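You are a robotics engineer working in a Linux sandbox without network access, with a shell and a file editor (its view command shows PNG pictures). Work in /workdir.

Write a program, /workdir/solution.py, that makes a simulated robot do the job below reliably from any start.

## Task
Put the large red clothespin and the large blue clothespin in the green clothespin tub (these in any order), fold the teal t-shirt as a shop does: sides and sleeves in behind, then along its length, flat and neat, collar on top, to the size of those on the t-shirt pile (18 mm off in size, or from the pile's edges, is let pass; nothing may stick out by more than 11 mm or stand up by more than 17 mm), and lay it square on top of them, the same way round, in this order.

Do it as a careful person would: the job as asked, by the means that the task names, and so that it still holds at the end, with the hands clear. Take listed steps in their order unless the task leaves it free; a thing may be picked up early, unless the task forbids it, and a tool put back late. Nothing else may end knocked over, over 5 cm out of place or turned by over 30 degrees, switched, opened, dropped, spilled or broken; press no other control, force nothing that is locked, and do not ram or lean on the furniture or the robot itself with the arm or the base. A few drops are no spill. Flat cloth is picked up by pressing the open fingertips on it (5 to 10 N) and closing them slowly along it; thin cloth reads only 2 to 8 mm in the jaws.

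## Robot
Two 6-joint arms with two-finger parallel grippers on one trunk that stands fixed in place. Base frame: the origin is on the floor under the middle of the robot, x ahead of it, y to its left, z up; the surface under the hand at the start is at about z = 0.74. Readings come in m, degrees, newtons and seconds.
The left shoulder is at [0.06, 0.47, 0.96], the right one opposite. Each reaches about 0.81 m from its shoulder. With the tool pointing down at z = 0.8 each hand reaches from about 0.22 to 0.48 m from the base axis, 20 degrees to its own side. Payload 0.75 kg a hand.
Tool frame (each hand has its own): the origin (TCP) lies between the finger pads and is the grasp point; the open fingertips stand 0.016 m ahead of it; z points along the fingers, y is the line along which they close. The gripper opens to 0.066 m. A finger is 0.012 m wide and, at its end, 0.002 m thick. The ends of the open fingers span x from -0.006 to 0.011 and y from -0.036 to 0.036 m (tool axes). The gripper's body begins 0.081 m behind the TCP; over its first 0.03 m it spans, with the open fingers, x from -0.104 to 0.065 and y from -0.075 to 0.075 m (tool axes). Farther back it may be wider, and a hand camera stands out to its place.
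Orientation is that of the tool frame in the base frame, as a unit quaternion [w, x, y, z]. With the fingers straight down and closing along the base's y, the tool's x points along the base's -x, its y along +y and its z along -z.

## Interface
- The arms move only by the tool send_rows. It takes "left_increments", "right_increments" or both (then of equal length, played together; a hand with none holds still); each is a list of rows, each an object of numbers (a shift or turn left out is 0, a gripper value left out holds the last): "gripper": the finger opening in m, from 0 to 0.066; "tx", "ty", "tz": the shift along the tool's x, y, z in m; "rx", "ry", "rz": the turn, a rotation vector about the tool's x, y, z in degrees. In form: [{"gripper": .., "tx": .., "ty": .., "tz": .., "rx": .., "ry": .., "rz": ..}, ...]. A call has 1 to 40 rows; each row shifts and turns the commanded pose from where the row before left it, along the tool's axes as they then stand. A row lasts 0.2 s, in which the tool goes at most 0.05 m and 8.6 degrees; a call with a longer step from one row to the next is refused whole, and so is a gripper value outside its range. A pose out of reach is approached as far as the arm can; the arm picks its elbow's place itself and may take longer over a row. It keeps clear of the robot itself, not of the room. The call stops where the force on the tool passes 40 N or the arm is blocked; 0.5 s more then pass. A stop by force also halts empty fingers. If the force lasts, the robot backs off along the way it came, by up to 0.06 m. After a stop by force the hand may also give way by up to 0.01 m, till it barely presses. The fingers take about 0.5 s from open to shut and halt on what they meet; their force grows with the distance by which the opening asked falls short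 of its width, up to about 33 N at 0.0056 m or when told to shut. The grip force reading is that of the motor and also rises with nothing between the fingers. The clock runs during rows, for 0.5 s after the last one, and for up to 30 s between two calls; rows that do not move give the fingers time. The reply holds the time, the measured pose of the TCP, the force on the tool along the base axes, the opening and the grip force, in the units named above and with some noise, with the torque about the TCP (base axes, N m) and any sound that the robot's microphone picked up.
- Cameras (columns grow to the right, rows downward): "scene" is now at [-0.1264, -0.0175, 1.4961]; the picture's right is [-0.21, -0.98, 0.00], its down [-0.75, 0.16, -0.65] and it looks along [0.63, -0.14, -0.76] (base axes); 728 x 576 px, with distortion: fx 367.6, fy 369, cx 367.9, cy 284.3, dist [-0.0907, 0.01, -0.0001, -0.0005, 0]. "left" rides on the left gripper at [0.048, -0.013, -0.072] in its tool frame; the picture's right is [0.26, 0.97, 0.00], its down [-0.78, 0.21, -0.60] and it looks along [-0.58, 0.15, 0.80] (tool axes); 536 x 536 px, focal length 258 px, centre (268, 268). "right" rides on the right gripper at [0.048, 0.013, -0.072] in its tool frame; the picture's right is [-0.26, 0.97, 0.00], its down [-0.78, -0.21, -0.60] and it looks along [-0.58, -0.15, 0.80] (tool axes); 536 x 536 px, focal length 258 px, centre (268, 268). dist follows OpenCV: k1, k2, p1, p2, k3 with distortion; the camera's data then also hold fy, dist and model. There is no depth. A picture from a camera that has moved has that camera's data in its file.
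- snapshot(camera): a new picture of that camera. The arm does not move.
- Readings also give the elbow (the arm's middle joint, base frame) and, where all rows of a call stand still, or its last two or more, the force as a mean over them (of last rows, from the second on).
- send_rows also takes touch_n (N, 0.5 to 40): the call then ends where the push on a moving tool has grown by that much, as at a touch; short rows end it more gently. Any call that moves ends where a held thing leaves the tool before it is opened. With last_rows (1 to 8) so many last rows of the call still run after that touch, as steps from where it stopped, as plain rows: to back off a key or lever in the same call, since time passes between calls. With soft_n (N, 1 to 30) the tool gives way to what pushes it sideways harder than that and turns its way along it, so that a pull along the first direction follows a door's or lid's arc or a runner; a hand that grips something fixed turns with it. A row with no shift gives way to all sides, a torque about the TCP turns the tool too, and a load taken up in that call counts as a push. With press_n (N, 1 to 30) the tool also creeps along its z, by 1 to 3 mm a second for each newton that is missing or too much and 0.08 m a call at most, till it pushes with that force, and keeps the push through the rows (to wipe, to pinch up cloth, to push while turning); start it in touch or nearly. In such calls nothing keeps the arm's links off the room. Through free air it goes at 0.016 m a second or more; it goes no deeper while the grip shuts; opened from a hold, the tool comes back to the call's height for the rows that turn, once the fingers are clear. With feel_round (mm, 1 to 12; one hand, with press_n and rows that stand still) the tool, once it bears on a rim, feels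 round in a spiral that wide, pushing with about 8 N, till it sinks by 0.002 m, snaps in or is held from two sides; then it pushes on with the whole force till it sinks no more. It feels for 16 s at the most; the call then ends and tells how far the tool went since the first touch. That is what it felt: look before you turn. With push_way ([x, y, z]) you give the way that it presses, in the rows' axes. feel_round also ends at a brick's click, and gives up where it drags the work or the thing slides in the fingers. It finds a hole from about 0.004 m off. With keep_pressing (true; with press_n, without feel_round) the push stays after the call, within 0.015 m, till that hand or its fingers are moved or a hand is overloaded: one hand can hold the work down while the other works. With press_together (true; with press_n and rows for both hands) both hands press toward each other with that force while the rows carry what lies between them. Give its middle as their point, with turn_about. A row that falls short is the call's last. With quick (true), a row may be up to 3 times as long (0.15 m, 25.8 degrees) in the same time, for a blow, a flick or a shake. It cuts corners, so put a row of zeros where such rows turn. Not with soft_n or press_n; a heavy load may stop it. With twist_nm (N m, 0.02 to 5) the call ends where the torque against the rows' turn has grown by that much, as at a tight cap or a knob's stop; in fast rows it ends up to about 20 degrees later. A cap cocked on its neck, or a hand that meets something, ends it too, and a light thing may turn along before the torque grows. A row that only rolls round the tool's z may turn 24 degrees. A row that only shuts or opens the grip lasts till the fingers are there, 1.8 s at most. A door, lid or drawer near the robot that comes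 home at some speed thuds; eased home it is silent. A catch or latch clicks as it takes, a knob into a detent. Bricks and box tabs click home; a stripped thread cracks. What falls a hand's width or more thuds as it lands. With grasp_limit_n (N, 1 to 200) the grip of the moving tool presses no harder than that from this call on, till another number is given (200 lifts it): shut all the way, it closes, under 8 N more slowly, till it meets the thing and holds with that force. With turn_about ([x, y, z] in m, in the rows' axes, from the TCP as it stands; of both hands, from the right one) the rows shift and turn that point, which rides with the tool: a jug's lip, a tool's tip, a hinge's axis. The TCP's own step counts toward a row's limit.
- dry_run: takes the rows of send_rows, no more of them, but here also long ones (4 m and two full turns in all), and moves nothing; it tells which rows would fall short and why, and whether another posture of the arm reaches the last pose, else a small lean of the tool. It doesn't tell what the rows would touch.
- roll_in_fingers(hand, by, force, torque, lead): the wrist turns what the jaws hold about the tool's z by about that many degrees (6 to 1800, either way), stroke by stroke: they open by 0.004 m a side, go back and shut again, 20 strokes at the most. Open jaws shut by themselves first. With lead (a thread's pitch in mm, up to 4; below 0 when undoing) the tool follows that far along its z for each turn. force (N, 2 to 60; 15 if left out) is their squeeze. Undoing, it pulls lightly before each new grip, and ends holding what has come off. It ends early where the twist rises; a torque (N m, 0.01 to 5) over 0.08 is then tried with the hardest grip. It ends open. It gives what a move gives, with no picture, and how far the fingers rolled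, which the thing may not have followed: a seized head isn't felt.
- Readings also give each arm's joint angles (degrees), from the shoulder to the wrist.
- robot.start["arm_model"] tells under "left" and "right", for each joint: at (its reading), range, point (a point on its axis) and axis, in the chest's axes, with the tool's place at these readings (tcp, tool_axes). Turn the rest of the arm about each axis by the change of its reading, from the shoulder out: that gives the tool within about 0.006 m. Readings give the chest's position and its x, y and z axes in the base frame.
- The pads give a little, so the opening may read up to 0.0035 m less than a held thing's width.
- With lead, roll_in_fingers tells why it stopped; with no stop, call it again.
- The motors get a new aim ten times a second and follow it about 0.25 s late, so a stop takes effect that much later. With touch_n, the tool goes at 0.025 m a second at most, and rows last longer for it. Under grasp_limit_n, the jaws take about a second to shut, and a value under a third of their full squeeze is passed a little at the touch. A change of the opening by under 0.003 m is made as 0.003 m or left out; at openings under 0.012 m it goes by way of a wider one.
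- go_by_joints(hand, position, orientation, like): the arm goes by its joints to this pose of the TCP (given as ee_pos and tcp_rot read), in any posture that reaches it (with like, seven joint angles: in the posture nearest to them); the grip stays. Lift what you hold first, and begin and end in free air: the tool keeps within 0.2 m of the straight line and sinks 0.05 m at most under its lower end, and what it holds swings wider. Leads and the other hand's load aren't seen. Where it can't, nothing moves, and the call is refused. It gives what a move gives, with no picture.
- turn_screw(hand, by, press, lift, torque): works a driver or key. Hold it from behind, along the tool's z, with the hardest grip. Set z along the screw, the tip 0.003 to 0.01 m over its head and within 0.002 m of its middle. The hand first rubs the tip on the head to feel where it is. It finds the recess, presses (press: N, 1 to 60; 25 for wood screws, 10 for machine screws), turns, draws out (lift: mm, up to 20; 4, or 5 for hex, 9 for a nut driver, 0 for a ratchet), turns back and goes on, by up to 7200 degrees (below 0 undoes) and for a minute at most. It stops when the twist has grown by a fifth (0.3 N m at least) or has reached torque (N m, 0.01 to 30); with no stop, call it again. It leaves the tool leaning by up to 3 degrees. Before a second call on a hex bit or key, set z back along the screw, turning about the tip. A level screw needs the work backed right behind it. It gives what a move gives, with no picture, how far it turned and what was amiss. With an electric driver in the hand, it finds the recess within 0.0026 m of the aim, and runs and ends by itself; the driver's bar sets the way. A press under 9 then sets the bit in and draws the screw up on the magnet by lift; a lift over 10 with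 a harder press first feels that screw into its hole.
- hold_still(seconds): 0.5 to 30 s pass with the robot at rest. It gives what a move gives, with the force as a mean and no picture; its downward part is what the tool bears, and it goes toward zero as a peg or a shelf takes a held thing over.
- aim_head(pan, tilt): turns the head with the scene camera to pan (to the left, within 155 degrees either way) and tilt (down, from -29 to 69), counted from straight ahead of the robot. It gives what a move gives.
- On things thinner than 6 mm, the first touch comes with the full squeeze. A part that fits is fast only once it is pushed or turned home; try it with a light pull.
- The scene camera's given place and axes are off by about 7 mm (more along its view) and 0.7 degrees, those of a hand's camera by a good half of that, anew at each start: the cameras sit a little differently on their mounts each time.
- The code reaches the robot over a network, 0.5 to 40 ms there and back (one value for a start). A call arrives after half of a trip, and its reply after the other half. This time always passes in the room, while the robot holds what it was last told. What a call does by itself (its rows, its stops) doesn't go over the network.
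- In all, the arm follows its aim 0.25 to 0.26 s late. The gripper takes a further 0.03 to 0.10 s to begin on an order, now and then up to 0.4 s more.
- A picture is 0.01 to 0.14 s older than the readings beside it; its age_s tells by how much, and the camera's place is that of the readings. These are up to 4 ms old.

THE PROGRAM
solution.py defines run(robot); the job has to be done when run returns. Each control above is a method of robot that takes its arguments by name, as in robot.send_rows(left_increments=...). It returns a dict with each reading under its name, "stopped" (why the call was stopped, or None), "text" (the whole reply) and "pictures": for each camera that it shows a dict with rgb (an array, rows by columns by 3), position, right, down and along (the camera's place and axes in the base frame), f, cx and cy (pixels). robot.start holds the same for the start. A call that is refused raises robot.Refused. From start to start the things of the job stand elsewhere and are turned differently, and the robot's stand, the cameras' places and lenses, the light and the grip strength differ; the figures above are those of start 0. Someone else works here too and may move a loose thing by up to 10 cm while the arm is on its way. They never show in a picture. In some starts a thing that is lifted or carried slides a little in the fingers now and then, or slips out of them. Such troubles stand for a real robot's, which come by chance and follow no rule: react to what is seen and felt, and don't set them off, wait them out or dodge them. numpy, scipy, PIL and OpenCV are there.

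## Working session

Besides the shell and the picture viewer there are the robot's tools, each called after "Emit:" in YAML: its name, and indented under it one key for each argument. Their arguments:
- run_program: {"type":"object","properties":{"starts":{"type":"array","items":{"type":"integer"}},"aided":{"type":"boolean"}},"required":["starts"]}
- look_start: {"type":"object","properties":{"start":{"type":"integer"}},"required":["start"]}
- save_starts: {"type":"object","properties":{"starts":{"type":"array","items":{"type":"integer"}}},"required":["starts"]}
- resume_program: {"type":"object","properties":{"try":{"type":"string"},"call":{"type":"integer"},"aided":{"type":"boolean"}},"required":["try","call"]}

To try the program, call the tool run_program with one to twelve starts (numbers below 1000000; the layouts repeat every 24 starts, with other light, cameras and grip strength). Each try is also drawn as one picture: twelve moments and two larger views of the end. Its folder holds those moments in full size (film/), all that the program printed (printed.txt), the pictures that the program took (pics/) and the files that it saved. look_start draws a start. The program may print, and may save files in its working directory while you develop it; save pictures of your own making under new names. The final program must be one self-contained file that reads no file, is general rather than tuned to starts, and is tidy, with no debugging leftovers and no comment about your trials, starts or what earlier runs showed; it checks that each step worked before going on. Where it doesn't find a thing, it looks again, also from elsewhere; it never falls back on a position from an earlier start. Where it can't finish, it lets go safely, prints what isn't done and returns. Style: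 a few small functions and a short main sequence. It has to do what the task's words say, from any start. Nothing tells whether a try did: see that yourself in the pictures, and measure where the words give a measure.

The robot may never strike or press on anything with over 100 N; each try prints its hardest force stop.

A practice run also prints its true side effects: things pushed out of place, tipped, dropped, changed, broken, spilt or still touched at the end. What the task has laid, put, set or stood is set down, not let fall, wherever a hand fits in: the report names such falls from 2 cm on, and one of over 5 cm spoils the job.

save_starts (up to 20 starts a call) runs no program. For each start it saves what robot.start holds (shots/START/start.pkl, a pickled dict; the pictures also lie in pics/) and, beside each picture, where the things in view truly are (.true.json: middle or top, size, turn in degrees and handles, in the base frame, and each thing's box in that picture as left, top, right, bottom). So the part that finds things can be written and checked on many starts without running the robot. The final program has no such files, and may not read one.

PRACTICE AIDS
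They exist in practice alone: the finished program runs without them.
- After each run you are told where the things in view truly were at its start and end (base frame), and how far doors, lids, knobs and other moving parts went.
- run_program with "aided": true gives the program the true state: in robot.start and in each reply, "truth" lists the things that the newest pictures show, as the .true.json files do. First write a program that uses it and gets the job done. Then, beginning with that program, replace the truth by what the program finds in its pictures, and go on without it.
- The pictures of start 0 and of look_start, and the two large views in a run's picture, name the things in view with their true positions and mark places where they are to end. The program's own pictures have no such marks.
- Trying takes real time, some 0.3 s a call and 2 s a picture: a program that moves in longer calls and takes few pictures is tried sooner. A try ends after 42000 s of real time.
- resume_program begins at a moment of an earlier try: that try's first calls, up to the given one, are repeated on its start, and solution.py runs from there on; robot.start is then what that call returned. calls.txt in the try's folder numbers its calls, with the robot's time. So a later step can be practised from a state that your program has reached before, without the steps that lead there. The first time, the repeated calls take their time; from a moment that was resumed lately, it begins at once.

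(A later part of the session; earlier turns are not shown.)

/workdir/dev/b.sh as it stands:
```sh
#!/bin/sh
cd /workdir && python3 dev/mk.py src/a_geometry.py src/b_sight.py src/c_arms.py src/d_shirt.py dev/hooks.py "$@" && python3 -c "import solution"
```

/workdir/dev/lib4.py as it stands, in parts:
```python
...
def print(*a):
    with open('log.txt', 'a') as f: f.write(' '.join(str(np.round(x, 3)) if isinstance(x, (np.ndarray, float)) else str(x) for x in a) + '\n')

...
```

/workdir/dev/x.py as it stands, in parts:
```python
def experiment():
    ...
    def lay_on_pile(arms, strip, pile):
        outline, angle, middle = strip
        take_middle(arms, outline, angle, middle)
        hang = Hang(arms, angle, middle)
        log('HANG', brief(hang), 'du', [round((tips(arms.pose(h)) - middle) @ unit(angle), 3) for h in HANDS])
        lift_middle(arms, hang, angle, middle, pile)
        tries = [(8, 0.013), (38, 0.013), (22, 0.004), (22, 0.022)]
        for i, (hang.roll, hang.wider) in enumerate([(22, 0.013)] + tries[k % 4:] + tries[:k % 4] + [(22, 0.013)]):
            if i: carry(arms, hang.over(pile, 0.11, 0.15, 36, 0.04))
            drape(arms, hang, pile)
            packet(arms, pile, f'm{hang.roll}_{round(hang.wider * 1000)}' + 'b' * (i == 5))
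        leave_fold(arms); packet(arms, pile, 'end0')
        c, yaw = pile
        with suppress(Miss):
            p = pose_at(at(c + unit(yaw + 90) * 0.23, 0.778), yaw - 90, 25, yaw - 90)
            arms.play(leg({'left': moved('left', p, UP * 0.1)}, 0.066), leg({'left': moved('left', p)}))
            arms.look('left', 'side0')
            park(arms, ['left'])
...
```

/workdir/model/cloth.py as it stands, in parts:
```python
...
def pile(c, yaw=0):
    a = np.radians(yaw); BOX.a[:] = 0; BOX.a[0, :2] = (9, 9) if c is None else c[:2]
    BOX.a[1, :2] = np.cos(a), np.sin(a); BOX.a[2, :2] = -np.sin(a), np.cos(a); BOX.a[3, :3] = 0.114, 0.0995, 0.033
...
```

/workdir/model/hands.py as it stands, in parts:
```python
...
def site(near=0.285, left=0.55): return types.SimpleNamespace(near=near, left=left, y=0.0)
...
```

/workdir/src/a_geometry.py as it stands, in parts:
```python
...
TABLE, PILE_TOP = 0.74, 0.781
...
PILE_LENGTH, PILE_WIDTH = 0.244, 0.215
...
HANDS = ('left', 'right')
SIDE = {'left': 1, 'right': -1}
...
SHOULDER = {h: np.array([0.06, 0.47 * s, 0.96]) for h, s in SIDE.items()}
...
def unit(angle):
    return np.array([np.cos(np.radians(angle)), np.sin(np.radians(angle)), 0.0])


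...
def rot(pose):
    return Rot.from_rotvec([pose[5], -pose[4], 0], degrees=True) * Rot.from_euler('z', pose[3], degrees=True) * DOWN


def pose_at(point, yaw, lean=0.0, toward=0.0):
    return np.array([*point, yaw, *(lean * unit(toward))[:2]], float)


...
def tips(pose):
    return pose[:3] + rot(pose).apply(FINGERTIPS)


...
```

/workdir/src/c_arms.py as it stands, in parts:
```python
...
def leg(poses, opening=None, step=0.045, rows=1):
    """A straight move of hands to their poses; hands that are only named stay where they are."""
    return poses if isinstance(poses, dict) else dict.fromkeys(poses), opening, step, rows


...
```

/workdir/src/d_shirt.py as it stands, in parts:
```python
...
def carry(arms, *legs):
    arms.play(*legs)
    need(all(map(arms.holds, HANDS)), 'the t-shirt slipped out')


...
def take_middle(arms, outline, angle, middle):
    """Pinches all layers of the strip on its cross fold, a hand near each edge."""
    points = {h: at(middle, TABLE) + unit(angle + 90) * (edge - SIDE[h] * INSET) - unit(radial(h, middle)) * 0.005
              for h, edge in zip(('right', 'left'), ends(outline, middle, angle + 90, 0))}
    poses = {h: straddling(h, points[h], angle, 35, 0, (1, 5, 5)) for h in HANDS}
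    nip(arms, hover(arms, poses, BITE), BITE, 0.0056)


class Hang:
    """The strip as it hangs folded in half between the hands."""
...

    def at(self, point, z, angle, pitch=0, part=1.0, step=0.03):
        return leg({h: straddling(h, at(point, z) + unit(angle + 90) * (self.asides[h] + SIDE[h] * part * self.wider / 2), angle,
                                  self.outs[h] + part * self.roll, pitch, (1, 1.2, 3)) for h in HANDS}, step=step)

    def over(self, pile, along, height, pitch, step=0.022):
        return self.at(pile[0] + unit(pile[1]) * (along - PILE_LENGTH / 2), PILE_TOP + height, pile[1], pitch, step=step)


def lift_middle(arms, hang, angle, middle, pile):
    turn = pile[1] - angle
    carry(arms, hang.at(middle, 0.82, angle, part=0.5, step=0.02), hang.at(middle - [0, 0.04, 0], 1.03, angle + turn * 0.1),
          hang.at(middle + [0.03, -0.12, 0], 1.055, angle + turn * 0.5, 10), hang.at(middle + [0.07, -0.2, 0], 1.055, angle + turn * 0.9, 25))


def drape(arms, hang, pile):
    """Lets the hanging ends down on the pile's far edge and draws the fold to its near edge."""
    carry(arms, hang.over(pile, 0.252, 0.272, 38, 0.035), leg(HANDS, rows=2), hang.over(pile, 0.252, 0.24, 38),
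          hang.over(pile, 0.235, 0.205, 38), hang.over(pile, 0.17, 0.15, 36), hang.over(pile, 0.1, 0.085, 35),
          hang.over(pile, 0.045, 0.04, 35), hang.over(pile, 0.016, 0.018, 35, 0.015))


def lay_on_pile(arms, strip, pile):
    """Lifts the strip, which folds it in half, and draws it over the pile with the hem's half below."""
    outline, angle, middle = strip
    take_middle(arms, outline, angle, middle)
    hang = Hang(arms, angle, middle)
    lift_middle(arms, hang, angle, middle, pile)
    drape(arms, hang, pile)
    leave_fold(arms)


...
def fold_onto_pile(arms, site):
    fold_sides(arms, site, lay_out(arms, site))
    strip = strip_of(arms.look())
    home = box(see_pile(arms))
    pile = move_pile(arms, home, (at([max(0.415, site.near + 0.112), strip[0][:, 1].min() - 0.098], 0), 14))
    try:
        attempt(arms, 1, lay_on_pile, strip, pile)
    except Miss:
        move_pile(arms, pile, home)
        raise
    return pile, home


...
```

```bash
cd /workdir && python3 - <<'E'
f='src/d_shirt.py'; s=open(f).read()
i=s.index("    def over(self"); j=s.index("def lift_middle")
s=s[:i]+'''    def over(self, pile, along, height, pitch, roll=1.0, step=0.022):
        return self.at(pile[0] + unit(pile[1]) * (along - PILE_LENGTH / 2), PILE_TOP + height, pile[1], pitch, roll, step=step)


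'''+s[j:]
s=s.replace("def at(self, point, z, angle, pitch=0, part=1.0, step=0.03):","def at(self, point, z, angle, pitch=0, roll=1.0, part=1.0, step=0.03):").replace("self.outs[h] + part * self.roll","self.outs[h] + roll * self.roll").replace("angle, part=0.5, step","angle, roll=0.5, part=0.5, step")
i=s.index("    carry(arms, hang.over(pile, 0.252, 0.272"); j=s.index("def lay_on_pile")
s=s[:i]+'''    carry(arms, hang.over(pile, 0.252, 0.272, 38, step=0.035), leg(HANDS, rows=2), hang.over(pile, 0.252, 0.24, 36),
          hang.over(pile, 0.235, 0.205, 32), hang.over(pile, 0.17, 0.15, 26), hang.over(pile, 0.1, 0.085, 19, 0.8),
          hang.over(pile, 0.045, 0.04, 15, 0.6), hang.over(pile, 0.014, 0.018, 14, 0.5, 0.015))


'''+s[j:]
s=s.replace("max(0.415, site.near + 0.112)","max(0.41, site.near + 0.112)")
open(f,'w').write(s)
E
sed -i 's/hang.over(pile, 0.11, 0.15, 36, 0.04)/hang.over(pile, 0.11, 0.15, 20, 0.8, 0.04)/' dev/x.py
cat > /tmp/t.py <<'E'
import sys,types; import numpy as np
from scipy.spatial.transform import Rotation as Rot
S=types.ModuleType('S'); exec(''.join(open(f'/workdir/src/{f}.py').read() for f in ('a_geometry','b_sight','c_arms','d_shirt')),S.__dict__)
def joints(h,q):
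    R=S.rot(q); w=q[:3]-R.apply([0,0,0.2])-S.SHOULDER[h]; d=np.linalg.norm(w); yw=np.degrees(np.arctan2(w[1],w[0])); el=np.degrees(np.arcsin(w[2]/d)-np.arccos(min((d*d-0.0035)/(0.6*d),1)))
    F=Rot.from_euler('ZY',[yw,-(90+el)],degrees=True)*S.DOWN; return f"d{d:.3f} {np.round((F.inv()*R).as_euler('ZYZ',degrees=True)).astype(int)}"
def show(poses):
    print(' | '.join(f"{np.round(S.tips(q),3)} {np.round((S.rot(q)*S.rot(S.pose_at(q[:3],-90*S.SIDE[h])).inv()).as_euler('xyz',degrees=True)).astype(int)} {joints(h,q)}" for h,q in poses.items()))
class A:
    aim={}
    def pose(s,h): return s.aim[h]
    def holds(s,h): return True
    def play(s,*legs):
        for l in legs:
            if l[0]['left'] is not None: show(l[0]); s.aim.update(l[0])
S.hover=lambda a,p,o:p; S.nip=lambda a,p,*k:a.play(S.leg(p))
for X,Y,px in ((0.4,0.14,0.41),(0.445,0.14,0.41),(0.485,0.12,0.44)):
    print(X); a=A(); m=np.array([X,Y,0]); S.ends=lambda *k:(-0.103,0.103); S.take_middle(a,None,-80,m); H=S.Hang(a,-80,m); pile=(np.array([px,Y-0.345,0]),14)
    S.lift_middle(a,H,-80,m,pile); S.drape(a,H,pile)
E
python3 /tmp/t.py
```

```text
0.4
[0.462 0.155 0.74 ] [-29   0 -80] d0.586 [-18  95 142] | [0.332 0.124 0.74 ] [ 41   3 -80] d0.580 [-45  56  90]
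[0.466 0.152 0.82 ] [-31  -6 -80] d0.584 [-23 100 143] | [0.328 0.127 0.82 ] [ 52   0 -80] d0.577 [-56  63  93]
[0.467 0.123 1.03 ] [-30 -21 -66] d0.587 [-37 102 127] | [0.328 0.075 1.03 ] [ 63   0 -71] d0.517 [-66  58  88]
[0.468 0.079 1.055] [-51 -10 -33] d0.583 [-52  93  96] | [ 0.388 -0.044  1.055] [ 57 -10 -33] d0.415 [-8 16 -2]
[0.464 0.01  1.055] [-51 -25   5] d0.498 [-37  34  78] | [ 0.476 -0.136  1.055] [ 63 -25   5] d0.453 [  72   58 -124]
[ 0.519 -0.105  1.053] [-51 -38  14] d0.585 [ 4 35 40] | [ 0.555 -0.248  1.053] [ 63 -38  14] d0.512 [  71   80 -142]
[ 0.519 -0.105  1.021] [-51 -36  14] d0.577 [ 2 30 41] | [ 0.555 -0.248  1.021] [ 63 -36  14] d0.505 [  71   79 -144]
[ 0.503 -0.109  0.986] [-51 -32  14] d0.565 [ 0 26 39] | [ 0.538 -0.252  0.986] [ 63 -32  14] d0.486 [  70   78 -146]
[ 0.44  -0.125  0.931] [-51 -26  14] d0.537 [ 4 17 27] | [ 0.475 -0.268  0.931] [ 63 -26  14] d0.423 [  70   76 -154]
[ 0.372 -0.142  0.866] [-47 -19  14] d0.526 [15 16  7] | [ 0.407 -0.285  0.866] [ 59 -19  14] d0.356 [  69   69 -161]
[ 0.318 -0.155  0.821] [-42 -15  14] d0.529 [21 20 -5] | [ 0.354 -0.298  0.821] [ 54 -12  14] d0.310 [  67   62 -164]
[ 0.288 -0.163  0.799] [-40 -14  14] d0.532 [ 24  22 -11] | [ 0.324 -0.306  0.799] [ 46 -11  14] d0.273 [  68   52 -165]
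0.445
[0.507 0.155 0.74 ] [-14   0 -80] d0.584 [ -9  84 140] | [0.376 0.124 0.74 ] [ 35   6 -75] d0.583 [-34  49  74]
[0.511 0.152 0.82 ] [-16  -6 -80] d0.584 [-15  90 142] | [0.373 0.127 0.82 ] [ 45   3 -80] d0.586 [-46  60  83]
[0.511 0.123 1.03 ] [ -6 -21 -71] d0.586 [-18  90 129] | [0.373 0.074 1.03 ] [ 56   0 -71] d0.541 [-54  57  74]
[0.513 0.079 1.055] [-36 -25 -33] d0.580 [-39  80 103] | [ 0.433 -0.044  1.055] [ 56 -10 -33] d0.442 [  6  19 -19]
[0.509 0.01  1.055] [-36 -25   5] d0.561 [-10  53  54] | [ 0.521 -0.137  1.055] [ 56 -25   5] d0.495 [  61   58 -113]
[ 0.519 -0.105  1.053] [-48 -44  14] d0.584 [16 35 34] | [ 0.555 -0.248  1.053] [ 56 -38  14] d0.503 [  66   74 -139]
[ 0.519 -0.105  1.021] [-45 -39  14] d0.587 [14 38 32] | [ 0.555 -0.248  1.021] [ 56 -36  14] d0.496 [  67   73 -142]
[ 0.503 -0.109  0.986] [-42 -32  14] d0.587 [11 42 29] | [ 0.538 -0.252  0.986] [ 56 -32  14] d0.478 [  66   72 -144]
[ 0.44  -0.125  0.931] [-36 -26  14] d0.578 [16 44 17] | [ 0.475 -0.268  0.931] [ 56 -26  14] d0.415 [  67   70 -151]
[ 0.372 -0.142  0.866] [-32 -19  14] d0.571 [15 45  7] | [ 0.407 -0.285  0.866] [ 52 -19  14] d0.347 [  67   62 -157]
[ 0.318 -0.155  0.821] [-27 -15  14] d0.576 [15 49  2] | [ 0.354 -0.298  0.821] [ 48 -15  14] d0.295 [  68   55 -164]
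[ 0.288 -0.163  0.799] [-25 -14  14] d0.581 [15 51 -2] | [ 0.324 -0.306  0.799] [ 45 -11  14] d0.273 [  68   51 -165]
0.485
[0.547 0.135 0.74 ] [ -5  -6 -75] d0.586 [ -8  74 136] | [0.416 0.104 0.74 ] [ 38   3 -75] d0.582 [-38  48  73]
[0.551 0.132 0.82 ] [ -3  -9 -80] d0.586 [ -9  79 140] | [0.412 0.107 0.82 ] [ 49   0 -80] d0.583 [-51  58  82]
[0.551 0.103 1.03 ] [  4 -27 -71] d0.587 [-14  78 128] | [0.412 0.054 1.03 ] [ 60   0 -71] d0.528 [-58  51  77]
[0.553 0.059 1.055] [-23 -34 -33] d0.587 [-26  70 100] | [ 0.473 -0.065  1.055] [ 60 -10 -33] d0.444 [ 31  17 -47]
[ 0.549 -0.01   1.055] [-35 -31   5] d0.587 [-6 55 54] | [ 0.561 -0.157  1.055] [ 60 -25   5] d0.523 [  64   65 -115]
[ 0.549 -0.125  1.053] [-59 -53  14] d0.587 [ 0 19 57] | [ 0.585 -0.268  1.053] [ 60 -38  14] d0.535 [  67   81 -138]
[ 0.549 -0.125  1.021] [-56 -48  14] d0.588 [ 3 22 50] | [ 0.585 -0.268  1.021] [ 60 -36  14] d0.528 [  67   80 -140]
[ 0.533 -0.129  0.986] [-53 -38  14] d0.588 [ 1 26 43] | [ 0.568 -0.272  0.986] [ 60 -32  14] d0.510 [  67   79 -142]
[ 0.47  -0.145  0.931] [-41 -32  14] d0.588 [18 39 19] | [ 0.505 -0.288  0.931] [ 60 -26  14] d0.449 [  67   76 -150]
[ 0.402 -0.162  0.866] [-37 -19  14] d0.585 [11 42 13] | [ 0.437 -0.305  0.866] [ 55 -19  14] d0.382 [  64   69 -157]
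[ 0.348 -0.175  0.821] [-33 -15  14] d0.587 [12 45  6] | [ 0.384 -0.318  0.821] [ 51 -15  14] d0.330 [  64   61 -163]
[ 0.318 -0.183  0.799] [-33 -14  14] d0.581 [14 41  1] | [ 0.354 -0.326  0.799] [ 49 -11  14] d0.307 [  63   57 -164]
```

```bash
cd /workdir && python3 - <<'E'
f='src/d_shirt.py'; s=open(f).read()
i=s.index("    carry(arms, hang.at(middle, 0.82"); j=s.index("def drape")
s=s[:i]+'''    carry(arms, hang.at(middle, 0.82, angle, roll=0, part=0.5, step=0.02),
          hang.at([0.37, middle[1] - 0.03], 0.99, angle + turn * 0.2, 8, 0.1), hang.at([0.41, 0.03], 1.055, angle + turn * 0.55, 15, 0.2),
          hang.at([0.47, -0.06], 1.06, angle + turn * 0.9, 28, 0.6))


'''+s[j:]
open(f,'w').write(s)
E
python3 /tmp/t.py | awk 'NR%13<7 && NR%13>0'; sh dev/b.sh dev/x.py && python3 dev/t.py 0 2>&1 | cut -c1-120 | head -8;  X=0.445 python3 dev/t.py 7 2>&1 | cut -c1-120 | head -8
```

```text
0.4
[0.462 0.155 0.74 ] [-29   0 -80] d0.586 [-18  95 142] | [0.332 0.124 0.74 ] [ 41   3 -80] d0.580 [-45  56  90]
[0.466 0.152 0.82 ] [-26   0 -80] d0.585 [-17 100 139] | [0.328 0.127 0.82 ] [ 41   0 -80] d0.588 [-41  66  80]
[0.432 0.144 0.99 ] [-31  -8 -61] d0.562 [-31 101 122] | [0.303 0.073 0.99 ] [ 43  -8 -61] d0.537 [-41  63  59]
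[0.443 0.092 1.055] [-33 -15 -28] d0.543 [-33  78  93] | [ 0.374 -0.037  1.055] [ 45 -15 -28] d0.450 [-13  34  -4]
[0.464 0.01  1.06 ] [-42 -28   5] d0.513 [-15  38  59] | [ 0.476 -0.136  1.06 ] [ 54 -28   5] d0.454 [  61   51 -116]
0.445
[0.507 0.155 0.74 ] [-14   0 -80] d0.584 [ -9  84 140] | [0.376 0.124 0.74 ] [ 35   6 -75] d0.583 [-34  49  74]
[0.511 0.152 0.82 ] [-11   0 -80] d0.585 [ -7  90 138] | [0.373 0.127 0.82 ] [ 40   6 -80] d0.585 [-39  58  80]
[0.432 0.144 0.99 ] [-16  -8 -61] d0.545 [-18  90 119] | [0.303 0.073 0.99 ] [ 37  -8 -61] d0.556 [-33  70  52]
[0.443 0.092 1.055] [-18 -15 -28] d0.555 [-16  80  82] | [ 0.374 -0.038  1.055] [ 39 -15 -28] d0.474 [-13  45  -3]
[0.464 0.01  1.06 ] [-27 -28   5] d0.552 [ 5 57 40] | [ 0.476 -0.137  1.06 ] [ 48 -28   5] d0.460 [  50   49 -106]
0.485
[0.547 0.135 0.74 ] [ -5  -6 -75] d0.586 [ -8  74 136] | [0.416 0.104 0.74 ] [ 38   3 -75] d0.582 [-38  48  73]
[0.551 0.132 0.82 ] [  2  -6 -80] d0.580 [ -3  75 137] | [0.412 0.107 0.82 ] [ 41   3 -80] d0.587 [-39  58  75]
[0.432 0.124 0.99 ] [ -7  -8 -61] d0.545 [ -9  85 113] | [0.302 0.053 0.99 ] [ 40  -8 -61] d0.528 [-38  63  57]
[0.443 0.092 1.055] [ -9 -15 -28] d0.564 [-5 84 76] | [ 0.373 -0.038  1.055] [ 42 -15 -28] d0.462 [-13  39  -3]
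[0.464 0.01  1.06 ] [-18 -28   5] d0.579 [13 72 36] | [ 0.476 -0.137  1.06 ] [ 51 -28   5] d0.457 [  56   50 -111]
WRIST right [ 0.462 -0.128  0.944] [-80.  55. 174.] t 261.0
WRIST right [ 0.45  -0.088  0.93 ] [ -82.   60. -178.] t 261.2
WRIST right [ 0.439 -0.049  0.915] [ -83.   65. -171.] t 261.4
FAR right [0.404 0.069 0.792] 0.598
LOW right [0.404 0.069 0.792] 0.726
FAR right [0.404 0.069 0.773] 0.603
LOW right [0.404 0.069 0.773] 0.707
FAR right [0.404 0.069 0.753] 0.61
WRIST right [ 0.462 -0.128  0.944] [-80.  55. 174.] t 261.0
WRIST right [ 0.45  -0.088  0.93 ] [ -82.   60. -178.] t 261.2
WRIST right [ 0.439 -0.049  0.915] [ -83.   65. -171.] t 261.4
FAR right [0.404 0.069 0.792] 0.598
LOW right [0.404 0.069 0.792] 0.726
FAR right [0.404 0.069 0.773] 0.603
LOW right [0.404 0.069 0.773] 0.707
FAR right [0.404 0.069 0.753] 0.61
```

Emit:
run_program:
  starts: [0,1,3,4,5,6,7,10,15,16,17,23]
  aided: true

```text
start 0: the program ran to its end; ended at 312 s after 141 calls; force stops 0; side effects: none; picture: runs/024_start0/film.png
truly, at the start (base frame, m): large red clothespin middle [0.292, 0.067, 0.748], turned 167.0 degrees; peg tub top [0.553, 0.215, 0.744], turned -64.0 degrees; large blue clothespin middle [0.448, 0.064, 0.748], turned -96.0 degrees; teal t-shirt middle [0.483, -0.173, 0.768], its own corners (two of the hem, then the upper outer ends) [[0.485, -0.216, 0.743], [0.425, -0.2, 0.741], [0.506, -0.033, 0.741], [0.524, -0.251, 0.745]], the middle of its top edge [0.539, -0.223, 0.742], 22% lying open
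truly, at the end (base frame, m): large red clothespin middle [0.533, 0.212, 0.752], turned 113.0 degrees; peg tub top [0.553, 0.218, 0.744], turned -67.0 degrees; large blue clothespin middle [0.561, 0.226, 0.752], turned -73.0 degrees; teal t-shirt middle [0.479, -0.499, 0.794], its own corners (two of the hem, then the upper outer ends) [[0.595, -0.467, 0.768], [0.586, -0.562, 0.782], [0.532, -0.516, 0.796], [0.538, -0.499, 0.8]], the middle of its top edge [0.59, -0.506, 0.778], 28% lying open; folded orange t-shirt middle [0.457, -0.505, 0.771], turned -95.0 degrees; folded yellow t-shirt middle [0.465, -0.506, 0.75], turned -93.0 degrees; red shop towel middle [0.623, 0.676, 0.758], its own corners [[0.579, 0.685, 0.741], [0.543, 0.618, 0.755], [0.661, 0.527, 0.742], [0.641, 0.803, 0.741]], 33% lying open; green clothespin tub middle [0.553, 0.218, 0.76], turned -67.0 degrees

start 1: the program ran to its end; ended at 192 s after 103 calls; force stops 0; side effects: none; picture: runs/024_start1/film.png
truly, at the start (base frame, m): large red clothespin middle [0.439, 0.055, 0.748], turned -58.0 degrees; peg tub top [0.531, 0.215, 0.744], turned -55.0 degrees; large blue clothespin middle [0.288, 0.086, 0.748], turned -112.0 degrees; teal t-shirt middle [0.479, -0.22, 0.768], its own corners (two of the hem, then the upper outer ends) [[0.495, -0.26, 0.743], [0.433, -0.265, 0.741], [0.455, -0.08, 0.741], [0.543, -0.28, 0.745]], the middle of its top edge [0.549, -0.249, 0.742], 22% lying open; green clothespin tub middle [0.531, 0.215, 0.76], turned -55.0 degrees
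truly, at the end (base frame, m): large red clothespin middle [0.642, 0.421, 0.752], turned -57.0 degrees; peg tub top [0.653, 0.433, 0.744], turned -57.0 degrees; large blue clothespin middle [0.673, 0.433, 0.752], turned -59.0 degrees; teal t-shirt middle [0.432, 0.124, 0.746], its own corners (two of the hem, then the upper outer ends) [[0.443, 0.385, 0.742], [0.297, 0.349, 0.741], [0.461, 0.012, 0.741], [0.416, 0.008, 0.747]], the middle of its top edge [0.489, -0.085, 0.743], 61% lying open; folded orange t-shirt middle [0.503, -0.539, 0.771], turned -59.0 degrees; folded yellow t-shirt middle [0.509, -0.53, 0.75], turned -61.0 degrees; green clothespin tub middle [0.653, 0.433, 0.76], turned -57.0 degrees; red shop towel middle [0.623, 0.677, 0.758], its own corners [[0.579, 0.685, 0.741], [0.543, 0.618, 0.755], [0.661, 0.528, 0.742], [0.64, 0.804, 0.741]], 33% lying open
Not done: fold the t-shirt onto the pile; put the pile back; put the tub back (the sides are not folded in)

start 3: the program ran to its end; ended at 325 s after 145 calls; force stops 0; side effects: none; picture: runs/024_start3/film.png
truly, at the start (base frame, m): large red clothespin middle [0.242, 0.277, 0.748], turned 79.0 degrees; peg tub top [0.46, 0.087, 0.744], turned -106.0 degrees; large blue clothespin middle [0.314, 0.074, 0.748], turned -57.0 degrees; teal t-shirt middle [0.303, -0.173, 0.768], its own corners (two of the hem, then the upper outer ends) [[0.307, -0.215, 0.743], [0.246, -0.203, 0.741], [0.317, -0.031, 0.741], [0.348, -0.248, 0.745]], the middle of its top edge [0.362, -0.219, 0.742], 22% lying open; green clothespin tub middle [0.46, 0.087, 0.76], turned -106.0 degrees
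truly, at the end (base frame, m): large red clothespin middle [0.449, 0.1, 0.752], turned 76.0 degrees; peg tub top [0.459, 0.089, 0.744], turned -102.0 degrees; large blue clothespin middle [0.472, 0.09, 0.752], turned -100.0 degrees; teal t-shirt middle [0.413, -0.491, 0.788], its own corners (two of the hem, then the upper outer ends) [[0.517, -0.403, 0.785], [0.55, -0.584, 0.766], [0.455, -0.546, 0.791], [0.492, -0.457, 0.787]], the middle of its top edge [0.531, -0.485, 0.787], 32% lying open; red shop towel middle [0.523, 0.676, 0.758], its own corners [[0.479, 0.685, 0.741], [0.443, 0.618, 0.755], [0.561, 0.527, 0.742], [0.541, 0.803, 0.741]], 33% lying open; folded orange t-shirt middle [0.408, -0.511, 0.771], turned -79.0 degrees; folded yellow t-shirt middle [0.42, -0.493, 0.75], turned -79.0 degrees

start 4: the program ran to its end; ended at 329 s after 148 calls; force stops 0; side effects: none; picture: runs/024_start4/film.png
truly, at the start (base frame, m): large red clothespin middle [0.302, 0.197, 0.748], turned -70.0 degrees; peg tub top [0.554, 0.218, 0.744], turned -124.0 degrees; large blue clothespin middle [0.381, 0.116, 0.748], turned -107.0 degrees; teal t-shirt middle [0.47, -0.106, 0.768], its own corners (two of the hem, then the upper outer ends) [[0.484, -0.146, 0.743], [0.422, -0.149, 0.741], [0.45, 0.035, 0.741], [0.532, -0.168, 0.745]], the middle of its top edge [0.538, -0.137, 0.742], 22% lying open; green clothespin tub middle [0.554, 0.218, 0.76], turned -124.0 degrees
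truly, at the end (base frame, m): large red clothespin middle [0.57, 0.193, 0.752], turned 47.0 degrees; peg tub top [0.556, 0.204, 0.744], turned -132.0 degrees; large blue clothespin middle [0.546, 0.213, 0.752], turned 50.0 degrees; teal t-shirt middle [0.412, -0.458, 0.791], its own corners (two of the hem, then the upper outer ends) [[0.529, -0.39, 0.787], [0.525, -0.549, 0.789], [0.477, -0.493, 0.787], [0.465, -0.474, 0.787]], the middle of its top edge [0.525, -0.425, 0.786], 29% lying open; folded orange t-shirt middle [0.421, -0.482, 0.771], turned -86.0 degrees; folded yellow t-shirt middle [0.431, -0.466, 0.75], turned -87.0 degrees; red shop towel middle [0.623, 0.726, 0.758], its own corners [[0.579, 0.735, 0.741], [0.543, 0.668, 0.755], [0.661, 0.577, 0.742], [0.641, 0.853, 0.741]], 33% lying open; green clothespin tub middle [0.556, 0.204, 0.76], turned -132.0 degrees

start 5: the program ran to its end; ended at 332 s after 147 calls; force stops 0; side effects: large red clothespin was let fall 2 cm into its place; picture: runs/024_start5/film.png
truly, at the start (base frame, m): large red clothespin middle [0.282, 0.29, 0.748], turned 41.0 degrees; peg tub top [0.544, 0.256, 0.744], turned -117.0 degrees; large blue clothespin middle [0.383, 0.234, 0.748], turned 91.0 degrees; teal t-shirt middle [0.474, -0.177, 0.768], its own corners (two of the hem, then the upper outer ends) [[0.494, -0.216, 0.743], [0.433, -0.227, 0.741], [0.435, -0.04, 0.741], [0.544, -0.231, 0.745]], the middle of its top edge [0.546, -0.199, 0.742], 22% lying open; green clothespin tub middle [0.544, 0.256, 0.76], turned -117.0 degrees
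truly, at the end (base frame, m): large red clothespin middle [0.575, 0.247, 0.752], turned 76.0 degrees; peg tub top [0.561, 0.252, 0.744], turned -108.0 degrees; large blue clothespin middle [0.559, 0.258, 0.752], turned -103.0 degrees; teal t-shirt middle [0.473, -0.462, 0.791], its own corners (two of the hem, then the upper outer ends) [[0.594, -0.404, 0.789], [0.602, -0.491, 0.791], [0.531, -0.462, 0.787], [0.538, -0.476, 0.788]], the middle of its top edge [0.583, -0.462, 0.789], 29% lying open; folded orange t-shirt middle [0.48, -0.475, 0.771], turned -84.0 degrees; folded yellow t-shirt middle [0.491, -0.462, 0.75], turned -84.0 degrees; green clothespin tub middle [0.561, 0.252, 0.76], turned -108.0 degrees; red shop towel middle [0.623, 0.726, 0.758], its own corners [[0.579, 0.735, 0.741], [0.543, 0.668, 0.755], [0.661, 0.577, 0.742], [0.641, 0.853, 0.741]], 33% lying open

start 6: the program ran to its end; ended at 394 s after 207 calls; force stops 0; side effects: none; picture: runs/024_start6/film.png
truly, at the start (base frame, m): large red clothespin middle [0.328, 0.131, 0.748], turned -88.0 degrees; peg tub top [0.586, 0.096, 0.744], turned -123.0 degrees; large blue clothespin middle [0.397, 0.208, 0.748], turned 88.0 degrees; teal t-shirt middle [0.536, -0.2, 0.768], its own corners (two of the hem, then the upper outer ends) [[0.551, -0.24, 0.743], [0.489, -0.244, 0.741], [0.513, -0.059, 0.741], [0.599, -0.261, 0.745]], the middle of its top edge [0.605, -0.229, 0.742], 22% lying open; green clothespin tub middle [0.586, 0.096, 0.76], turned -123.0 degrees
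truly, at the end (base frame, m): peg tub top [0.659, 0.419, 0.744], turned -125.0 degrees; large blue clothespin middle [0.641, 0.414, 0.768], turned -137.0 degrees; teal t-shirt middle [0.417, 0.001, 0.745], its own corners (two of the hem, then the upper outer ends) [[0.415, 0.262, 0.742], [0.368, 0.153, 0.749], [0.298, -0.214, 0.756], [0.68, 0.014, 0.741]], the middle of its top edge [0.498, -0.193, 0.742], 81% lying open; folded orange t-shirt middle [0.531, -0.591, 0.771], turned -68.0 degrees; folded yellow t-shirt middle [0.539, -0.58, 0.75], turned -70.0 degrees; green clothespin tub middle [0.659, 0.419, 0.76], turned -125.0 degrees; red shop towel middle [0.673, 0.677, 0.758], its own corners [[0.629, 0.685, 0.741], [0.593, 0.618, 0.755], [0.711, 0.528, 0.742], [0.69, 0.804, 0.741]], 33% lying open
Not done: fold the t-shirt onto the pile; put the pile back; put the tub back (the t-shirt does not come to lie flat)

start 7: the program ran to its end; ended at 357 s after 160 calls; force stops 0; side effects: none; picture: runs/024_start7/film.png
truly, at the start (base frame, m): large red clothespin middle [0.332, 0.145, 0.748], turned -72.0 degrees; peg tub top [0.534, 0.153, 0.744], turned -73.0 degrees; large blue clothespin middle [0.422, 0.123, 0.748], turned -74.0 degrees; teal t-shirt middle [0.521, -0.183, 0.768], its own corners (two of the hem, then the upper outer ends) [[0.517, -0.226, 0.743], [0.46, -0.202, 0.741], [0.564, -0.047, 0.741], [0.551, -0.266, 0.745]], the middle of its top edge [0.57, -0.241, 0.742], 22% lying open; green clothespin tub middle [0.534, 0.153, 0.76], turned -73.0 degrees
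truly, at the end (base frame, m): large red clothespin middle [0.533, 0.148, 0.752], turned -70.0 degrees; peg tub top [0.543, 0.153, 0.744], turned -77.0 degrees; large blue clothespin middle [0.562, 0.156, 0.752], turned -75.0 degrees; teal t-shirt middle [0.528, -0.563, 0.791], its own corners (two of the hem, then the upper outer ends) [[0.645, -0.497, 0.781], [0.662, -0.614, 0.792], [0.591, -0.589, 0.787], [0.591, -0.573, 0.787]], the middle of its top edge [0.643, -0.557, 0.789], 30% lying open; folded orange t-shirt middle [0.526, -0.567, 0.771], turned -82.0 degrees; folded yellow t-shirt middle [0.536, -0.558, 0.75], turned -82.0 degrees

start 10: the program ran to its end; ended at 322 s after 145 calls; force stops 0; side effects: tee pile was pushed out of place; picture: runs/024_start10/film.png
truly, at the start (base frame, m): large red clothespin middle [0.302, 0.21, 0.748], turned 15.0 degrees; peg tub top [0.465, 0.265, 0.744], turned -108.0 degrees; large blue clothespin middle [0.263, 0.338, 0.748], turned -114.0 degrees; teal t-shirt middle [0.438, 0.036, 0.768], its own corners (two of the hem, then the upper outer ends) [[0.453, -0.004, 0.743], [0.392, -0.008, 0.741], [0.415, 0.177, 0.741], [0.502, -0.025, 0.745]], the middle of its top edge [0.507, 0.007, 0.742], 22% lying open; green clothespin tub middle [0.465, 0.265, 0.76], turned -108.0 degrees
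truly, at the end (base frame, m): large red clothespin middle [0.455, 0.252, 0.752], turned -103.0 degrees; peg tub top [0.465, 0.255, 0.744], turned -115.0 degrees; large blue clothespin middle [0.49, 0.251, 0.752], turned -121.0 degrees; teal t-shirt middle [0.36, -0.458, 0.786], its own corners (two of the hem, then the upper outer ends) [[0.447, -0.363, 0.759], [0.482, -0.534, 0.742], [0.439, -0.55, 0.775], [0.438, -0.421, 0.783]], the middle of its top edge [0.471, -0.476, 0.776], 33% lying open; green clothespin tub middle [0.465, 0.255, 0.76], turned -115.0 degrees

start 15: the program ran to its end; ended at 328 s after 142 calls; force stops 0; side effects: none; picture: runs/024_start15/film.png
truly, at the start (base frame, m): large red clothespin middle [0.319, 0.225, 0.748], turned 55.0 degrees; peg tub top [0.564, 0.336, 0.744], turned -108.0 degrees; large blue clothespin middle [0.446, 0.231, 0.748], turned -133.0 degrees; teal t-shirt middle [0.472, 0.031, 0.768], its own corners (two of the hem, then the upper outer ends) [[0.46, -0.011, 0.743], [0.408, 0.024, 0.741], [0.54, 0.156, 0.741], [0.485, -0.057, 0.745]], the middle of its top edge [0.509, -0.035, 0.742], 22% lying open; green clothespin tub middle [0.564, 0.336, 0.76], turned -108.0 degrees
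truly, at the end (base frame, m): large red clothespin middle [0.609, 0.321, 0.752], turned -111.0 degrees; peg tub top [0.576, 0.337, 0.744], turned -110.0 degrees; large blue clothespin middle [0.573, 0.351, 0.752], turned -116.0 degrees; teal t-shirt middle [0.401, -0.451, 0.792], its own corners (two of the hem, then the upper outer ends) [[0.486, -0.318, 0.745], [0.531, -0.514, 0.792], [0.483, -0.477, 0.791], [0.475, -0.38, 0.793]], the middle of its top edge [0.497, -0.417, 0.786], 31% lying open; green clothespin tub middle [0.576, 0.337, 0.76], turned -110.0 degrees; folded yellow t-shirt middle [0.416, -0.451, 0.75], turned -79.0 degrees

start 16: the program ran to its end; ended at 340 s after 150 calls; force stops 0; side effects: none; picture: runs/024_start16/film.png
truly, at the start (base frame, m): large red clothespin middle [0.306, 0.103, 0.748], turned -55.0 degrees; peg tub top [0.532, 0.129, 0.744], turned -114.0 degrees; large blue clothespin middle [0.276, 0.222, 0.748], turned -95.0 degrees; teal t-shirt middle [0.512, -0.122, 0.768], its own corners (two of the hem, then the upper outer ends) [[0.531, -0.161, 0.743], [0.47, -0.171, 0.741], [0.474, 0.015, 0.741], [0.582, -0.176, 0.745]], the middle of its top edge [0.584, -0.144, 0.742], 22% lying open; green clothespin tub middle [0.532, 0.129, 0.76], turned -114.0 degrees
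truly, at the end (base frame, m): large red clothespin middle [0.52, 0.136, 0.752], turned -113.0 degrees; peg tub top [0.535, 0.131, 0.744], turned -113.0 degrees; large blue clothespin middle [0.55, 0.121, 0.752], turned -104.0 degrees; teal t-shirt middle [0.364, -0.525, 0.789], its own corners (two of the hem, then the upper outer ends) [[0.49, -0.457, 0.778], [0.485, -0.602, 0.776], [0.405, -0.524, 0.787], [0.463, -0.504, 0.788]], the middle of its top edge [0.46, -0.584, 0.792], 31% lying open; folded orange t-shirt middle [0.35, -0.535, 0.771], turned -95.0 degrees; red shop towel middle [0.623, 0.726, 0.758], its own corners [[0.579, 0.735, 0.741], [0.543, 0.668, 0.755], [0.661, 0.577, 0.742], [0.641, 0.853, 0.741]], 33% lying open; folded yellow t-shirt middle [0.361, -0.527, 0.75], turned -91.0 degrees

start 17: the program ran to its end; ended at 323 s after 137 calls; force stops 0; side effects: none; picture: runs/024_start17/film.png
truly, at the start (base frame, m): large red clothespin middle [0.462, 0.135, 0.748], turned -122.0 degrees; peg tub top [0.576, 0.312, 0.744], turned -96.0 degrees; large blue clothespin middle [0.405, 0.284, 0.748], turned -122.0 degrees; teal t-shirt middle [0.501, -0.026, 0.768], its own corners (two of the hem, then the upper outer ends) [[0.498, -0.07, 0.743], [0.44, -0.048, 0.741], [0.538, 0.111, 0.741], [0.533, -0.109, 0.745]], the middle of its top edge [0.551, -0.082, 0.742], 22% lying open; green clothespin tub middle [0.576, 0.312, 0.76], turned -96.0 degrees
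truly, at the end (base frame, m): large red clothespin middle [0.565, 0.312, 0.752], turned -100.0 degrees; peg tub top [0.585, 0.312, 0.744], turned -101.0 degrees; large blue clothespin middle [0.596, 0.31, 0.752], turned 75.0 degrees; teal t-shirt middle [0.418, -0.507, 0.792], its own corners (two of the hem, then the upper outer ends) [[0.536, -0.463, 0.787], [0.536, -0.597, 0.781], [0.461, -0.517, 0.786], [0.491, -0.503, 0.787]], the middle of its top edge [0.531, -0.546, 0.789], 30% lying open; folded orange t-shirt middle [0.413, -0.517, 0.771], turned -98.0 degrees; green clothespin tub middle [0.585, 0.312, 0.76], turned -101.0 degrees; folded yellow t-shirt middle [0.424, -0.515, 0.75], turned -98.0 degrees

start 23: the program ran to its end; ended at 180 s after 96 calls; force stops 0; side effects: large red clothespin was let fall 2 cm into its place; picture: runs/024_start23/film.png
truly, at the start (base frame, m): large red clothespin middle [0.294, 0.342, 0.748], turned 132.0 degrees; peg tub top [0.463, 0.253, 0.744], turned -93.0 degrees; large blue clothespin middle [0.272, 0.241, 0.748], turned -86.0 degrees; teal t-shirt middle [0.488, -0.028, 0.768], its own corners (two of the hem, then the upper outer ends) [[0.483, -0.071, 0.743], [0.426, -0.045, 0.741], [0.535, 0.107, 0.741], [0.515, -0.112, 0.745]], the middle of its top edge [0.535, -0.087, 0.742], 22% lying open; green clothespin tub middle [0.463, 0.253, 0.76], turned -93.0 degrees
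truly, at the end (base frame, m): large red clothespin middle [0.647, 0.433, 0.752], turned 90.0 degrees; peg tub top [0.66, 0.431, 0.744], turned -91.0 degrees; large blue clothespin middle [0.678, 0.432, 0.752], turned -92.0 degrees; teal t-shirt middle [0.421, 0.124, 0.747], its own corners (two of the hem, then the upper outer ends) [[0.43, 0.385, 0.742], [0.279, 0.348, 0.742], [0.38, 0.024, 0.741], [0.391, -0.011, 0.756]], the middle of its top edge [0.471, -0.086, 0.742], 59% lying open; folded orange t-shirt middle [0.492, -0.496, 0.771], turned -88.0 degrees; folded yellow t-shirt middle [0.5, -0.491, 0.75], turned -91.0 degrees; green clothespin tub middle [0.66, 0.431, 0.76], turned -91.0 degrees
Not done: fold the t-shirt onto the pile; put the pile back; put the tub back (the sides are not folded in)
```

```bash
cd /workdir; for s in 0 1 3 4 5 6 7 10 15 16 17 23; do echo "== $s: $(grep -E '^(>>|MISS)' runs/024_start$s/log.txt | grep -v -E 'pinch|stow_pin|push_pile' | awk '{print ($1=="MISS"?"MISS:"$2:$2)}' | tr '\n' ' ')"; grep -E '^(EDGES|BEST)' runs/024_start$s/log.txt | cut -c7-130 | grep -v '{'; done; COLS=7 python3 dev/view.py 024 all zold,zarc,znear,znearc,zpull,zbest,zfree 0.2 0.6 -0.2 0.46 0.0028 0.748
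```

```text
== 0: carry_tub spread lay_by_hem lay_by_side fold_sides lay_on_pile take_middle carry_tub 
zold near [-100 -101  -98  -94  -90  -85  -81] far [ 86  89  92  96  97 100 100]
zpull near [-70 -70 -67 -62 -58 -53 -48] far [116 120 123 127 129 133 133]
zarc near [-118 -121 -120 -117 -112 -106 -103] far [ 94  94 100 105 110 112 105]
znear near [-127 -127 -122 -119 -117 -108 -102] far [ 85  89  92  95  97 101 101]
zbest near [-111 -107  -98  -93  -90  -84  -81] far [86 92 94 96 97 99 99]
zfree near [-110 -107  -98  -93  -91  -84  -81] far [ 93  93  93  95  97 100 102]
== 1: carry_tub spread lay_by_hem lay_by_side fold_sides MISS:strip_of put_down put_down 
zarc near [ -98 -100 -100 -110 -115 -114 -113] far [101 104 112 119 120 119 111]
zpull near [-92 -97 -94 -95 -95 -91 -85] far [121 131 137 142 146 150 148]
znearc near [-149 -150 -137 -131 -126 -133 -130] far [ 95 104 110 115 118 119 113]
zold near [-100 -102  -99  -97  -93  -84  -81] far [ 86  94  98 101 106 110 110]
zbest near [-127 -128 -124 -118 -117 -116 -115] far [ 99 101 106 113 116 117 111]
zfree near [-127 -128 -124 -119 -118 -116 -116] far [120 121 120 119 119 122 123]
== 3: carry_tub spread lay_by_hem lay_by_side fold_sides lay_on_pile take_middle carry_tub 
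znear near [-119 -116 -111 -105 -100  -93  -86] far [ 85  89  96 102 106 108 109]
zpull near [-89 -88 -83 -77 -70 -63 -55] far [114 118 126 132 137 140 141]
zold near [-101 -100  -94  -88  -81  -73  -65] far [ 85  89  96 102 107 109 110]
znearc near [-132 -131 -129 -127 -122 -120 -115] far [ 91  97 104 112 118 121 117]
zbest near [-142 -139 -132 -126 -121 -110 -100] far [ 87  91  97 101 104 109 112]
zfree near [-141 -139 -133 -126 -122 -112 -102] far [ 93  95  97 102 106 111 117]
== 4: carry_tub spread lay_by_hem lay_by_side fold_sides lay_on_pile take_middle carry_tub 
zold near [-102 -102  -91  -91  -86  -78  -75] far [ 99 105 105 105 106 106 104]
zpull near [-74 -72 -62 -61 -54 -46 -43] far [130 136 135 137 138 140 138]
zarc near [-116 -120 -115 -113 -107 -106 -109] far [104 106 107 111 115 116 109]
znear near [-108 -108  -97  -98  -98  -96  -95] far [102 106 106 106 107 107 105]
zfree near [-108 -108  -97 -101 -100  -96  -93] far [107 107 106 105 106 106 106]
== 5: carry_tub spread lay_by_hem lay_by_side fold_sides lay_on_pile take_middle carry_tub 
zarc near [-133 -133 -123 -115 -116 -114 -109] far [102 106 110 112 117 116 111]
zpull near [-112 -113 -108 -104 -102  -97  -90] far [132 135 138 139 141 142 138]
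znearc near [-133 -134 -129 -129 -120 -132 -126] far [102 107 111 113 119 120 115]
zold near [-110 -109 -106 -101  -96  -90  -85] far [101 103 106 107 107 108 107]
zfree near [-108 -107 -105 -101  -97  -91  -85] far [103 103 103 104 104 106 108]
== 6: carry_tub spread lay_by_hem lay_by_side lay_by_side turn_over turn_over lay_by_hem lay_by_side lay_by_side lay_by_side turn_over turn_over lay_by_hem lay_by_side turn_over turn_over MISS:turn_over put_down put_down put_down 
== 7: carry_tub spread lay_by_hem lay_by_side fold_sides lay_on_pile take_middle carry_tub 
znear near [-137 -131 -125 -120 -117 -106 -103] far [ 97 101  98  98 103 109 107]
zpull near [-108 -105  -97  -90  -86  -75  -70] far [127 130 127 125 133 141 140]
zold near [-100  -98  -93  -90  -88  -82  -79] far [ 96  99  97  98 102 107 109]
znearc near [-131 -131 -130 -132 -129 -133 -128] far [ 96 105 111 118 123 126 118]
zbest near [-98 -99 -99 -98 -97 -92 -87] far [ 96 100  98 100 105 110 115]
zfree near [ -98  -99 -100  -98  -98  -93  -87] far [102 100  97 100 103 106 110]
== 10: carry_tub spread lay_by_hem lay_by_side fold_sides lay_on_pile take_middle carry_tub 
zarc near [-119 -119 -116 -113 -112 -111 -110] far [ 97 110 113 112 113 111 104]
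zpull near [-98 -98 -94 -91 -86 -79 -77] far [127 140 141 141 142 144 139]
znearc near [-139 -138 -137 -135 -134 -128 -128] far [ 99 108 107 107 107 107 102]
zold near [-90 -87 -92 -90 -84 -83 -82] far [91 94 92 86 89 95 96]
zbest near [-117 -115 -114 -110 -108 -106 -105] far [ 95 102 102 103 105 108 106]
zfree near [-116 -115 -115 -112 -108 -107 -105] far [100 101 101 102 104 108 107]
== 15: carry_tub spread lay_by_hem lay_by_side fold_sides lay_on_pile take_middle carry_tub 
znear near [-122 -117 -107 -104  -97  -88  -83] far [ 88  92  99 104 106 109 109]
zpull near [-92 -86 -76 -72 -64 -56 -50] far [121 123 131 137 139 143 143]
zold near [-108 -103  -94  -91  -84  -78  -74] far [ 90  94  99 103 105 108 107]
znearc near [-135 -136 -131 -125 -125 -126 -124] far [100 102 111 116 118 120 113]
zbest near [-122 -119 -111 -106 -104 -101  -97] far [ 92  95  99 103 104 107 107]
zfree near [-122 -119 -111 -106 -104 -101  -97] far [ 96  99  99 102 102 108 114]
== 16: carry_tub spread lay_by_hem lay_by_side fold_sides lay_on_pile take_middle carry_tub 
zold near [-107 -112 -102  -96  -91  -87  -84] far [ 89  93  98 101 104 106 107]
zpull near [-79 -84 -73 -66 -61 -57 -53] far [118 123 128 131 134 138 139]
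zarc near [-130 -130 -120 -114 -111 -110 -107] far [ 90  97 102 107 114 115 110]
znear near [-146 -150 -134 -120 -110 -104 -100] far [ 91  94  98 101 103 106 107]
zbest near [-99 -99 -99 -94 -89 -83 -80] far [ 91  94  98 101 104 106 107]
zfree near [ -99  -99 -100  -95  -90  -84  -80] far [ 94  95  96  98 100 106 109]
== 17: carry_tub spread lay_by_hem lay_by_side fold_sides lay_on_pile take_middle carry_tub 
zarc near [-126 -125 -121 -117 -114 -113 -108] far [ 90 103 113 121 129 128 126]
zpull near [-108 -108 -108 -104 -100  -91  -85] far [121 128 137 146 153 154 148]
znearc near [-146 -146 -142 -138 -129 -130 -124] far [ 96 105 110 121 129 130 124]
zold near [-100 -102  -97  -94  -93  -87  -84] far [ 92  95  99 102 107 113 114]
zfree near [-102 -102  -98  -94  -93  -88  -84] far [ 98  97  97 100 104 112 119]
== 23: carry_tub spread lay_by_hem lay_by_side fold_sides MISS:strip_of put_down put_down 
zold near [-92 -93 -89 -83 -82 -80 -75] far [ 94  98 102 105 107 108 105]
zpull near [-62 -63 -60 -54 -52 -49 -44] far [124 128 131 135 137 140 137]
zarc near [-116 -115 -110 -106 -104 -100  -98] far [ 98 103 107 110 113 114 111]
znear near [-84 -86 -90 -94 -93 -90 -87] far [ 96 101 104 106 106 109 105]
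zbest near [-115 -113 -103 -103 -103 -101 -101] far [ 98 103 105 108 110 111 107]
zfree near [-115 -112 -103 -104 -103 -101 -100] far [129 128 123 119 116 117 116]
```

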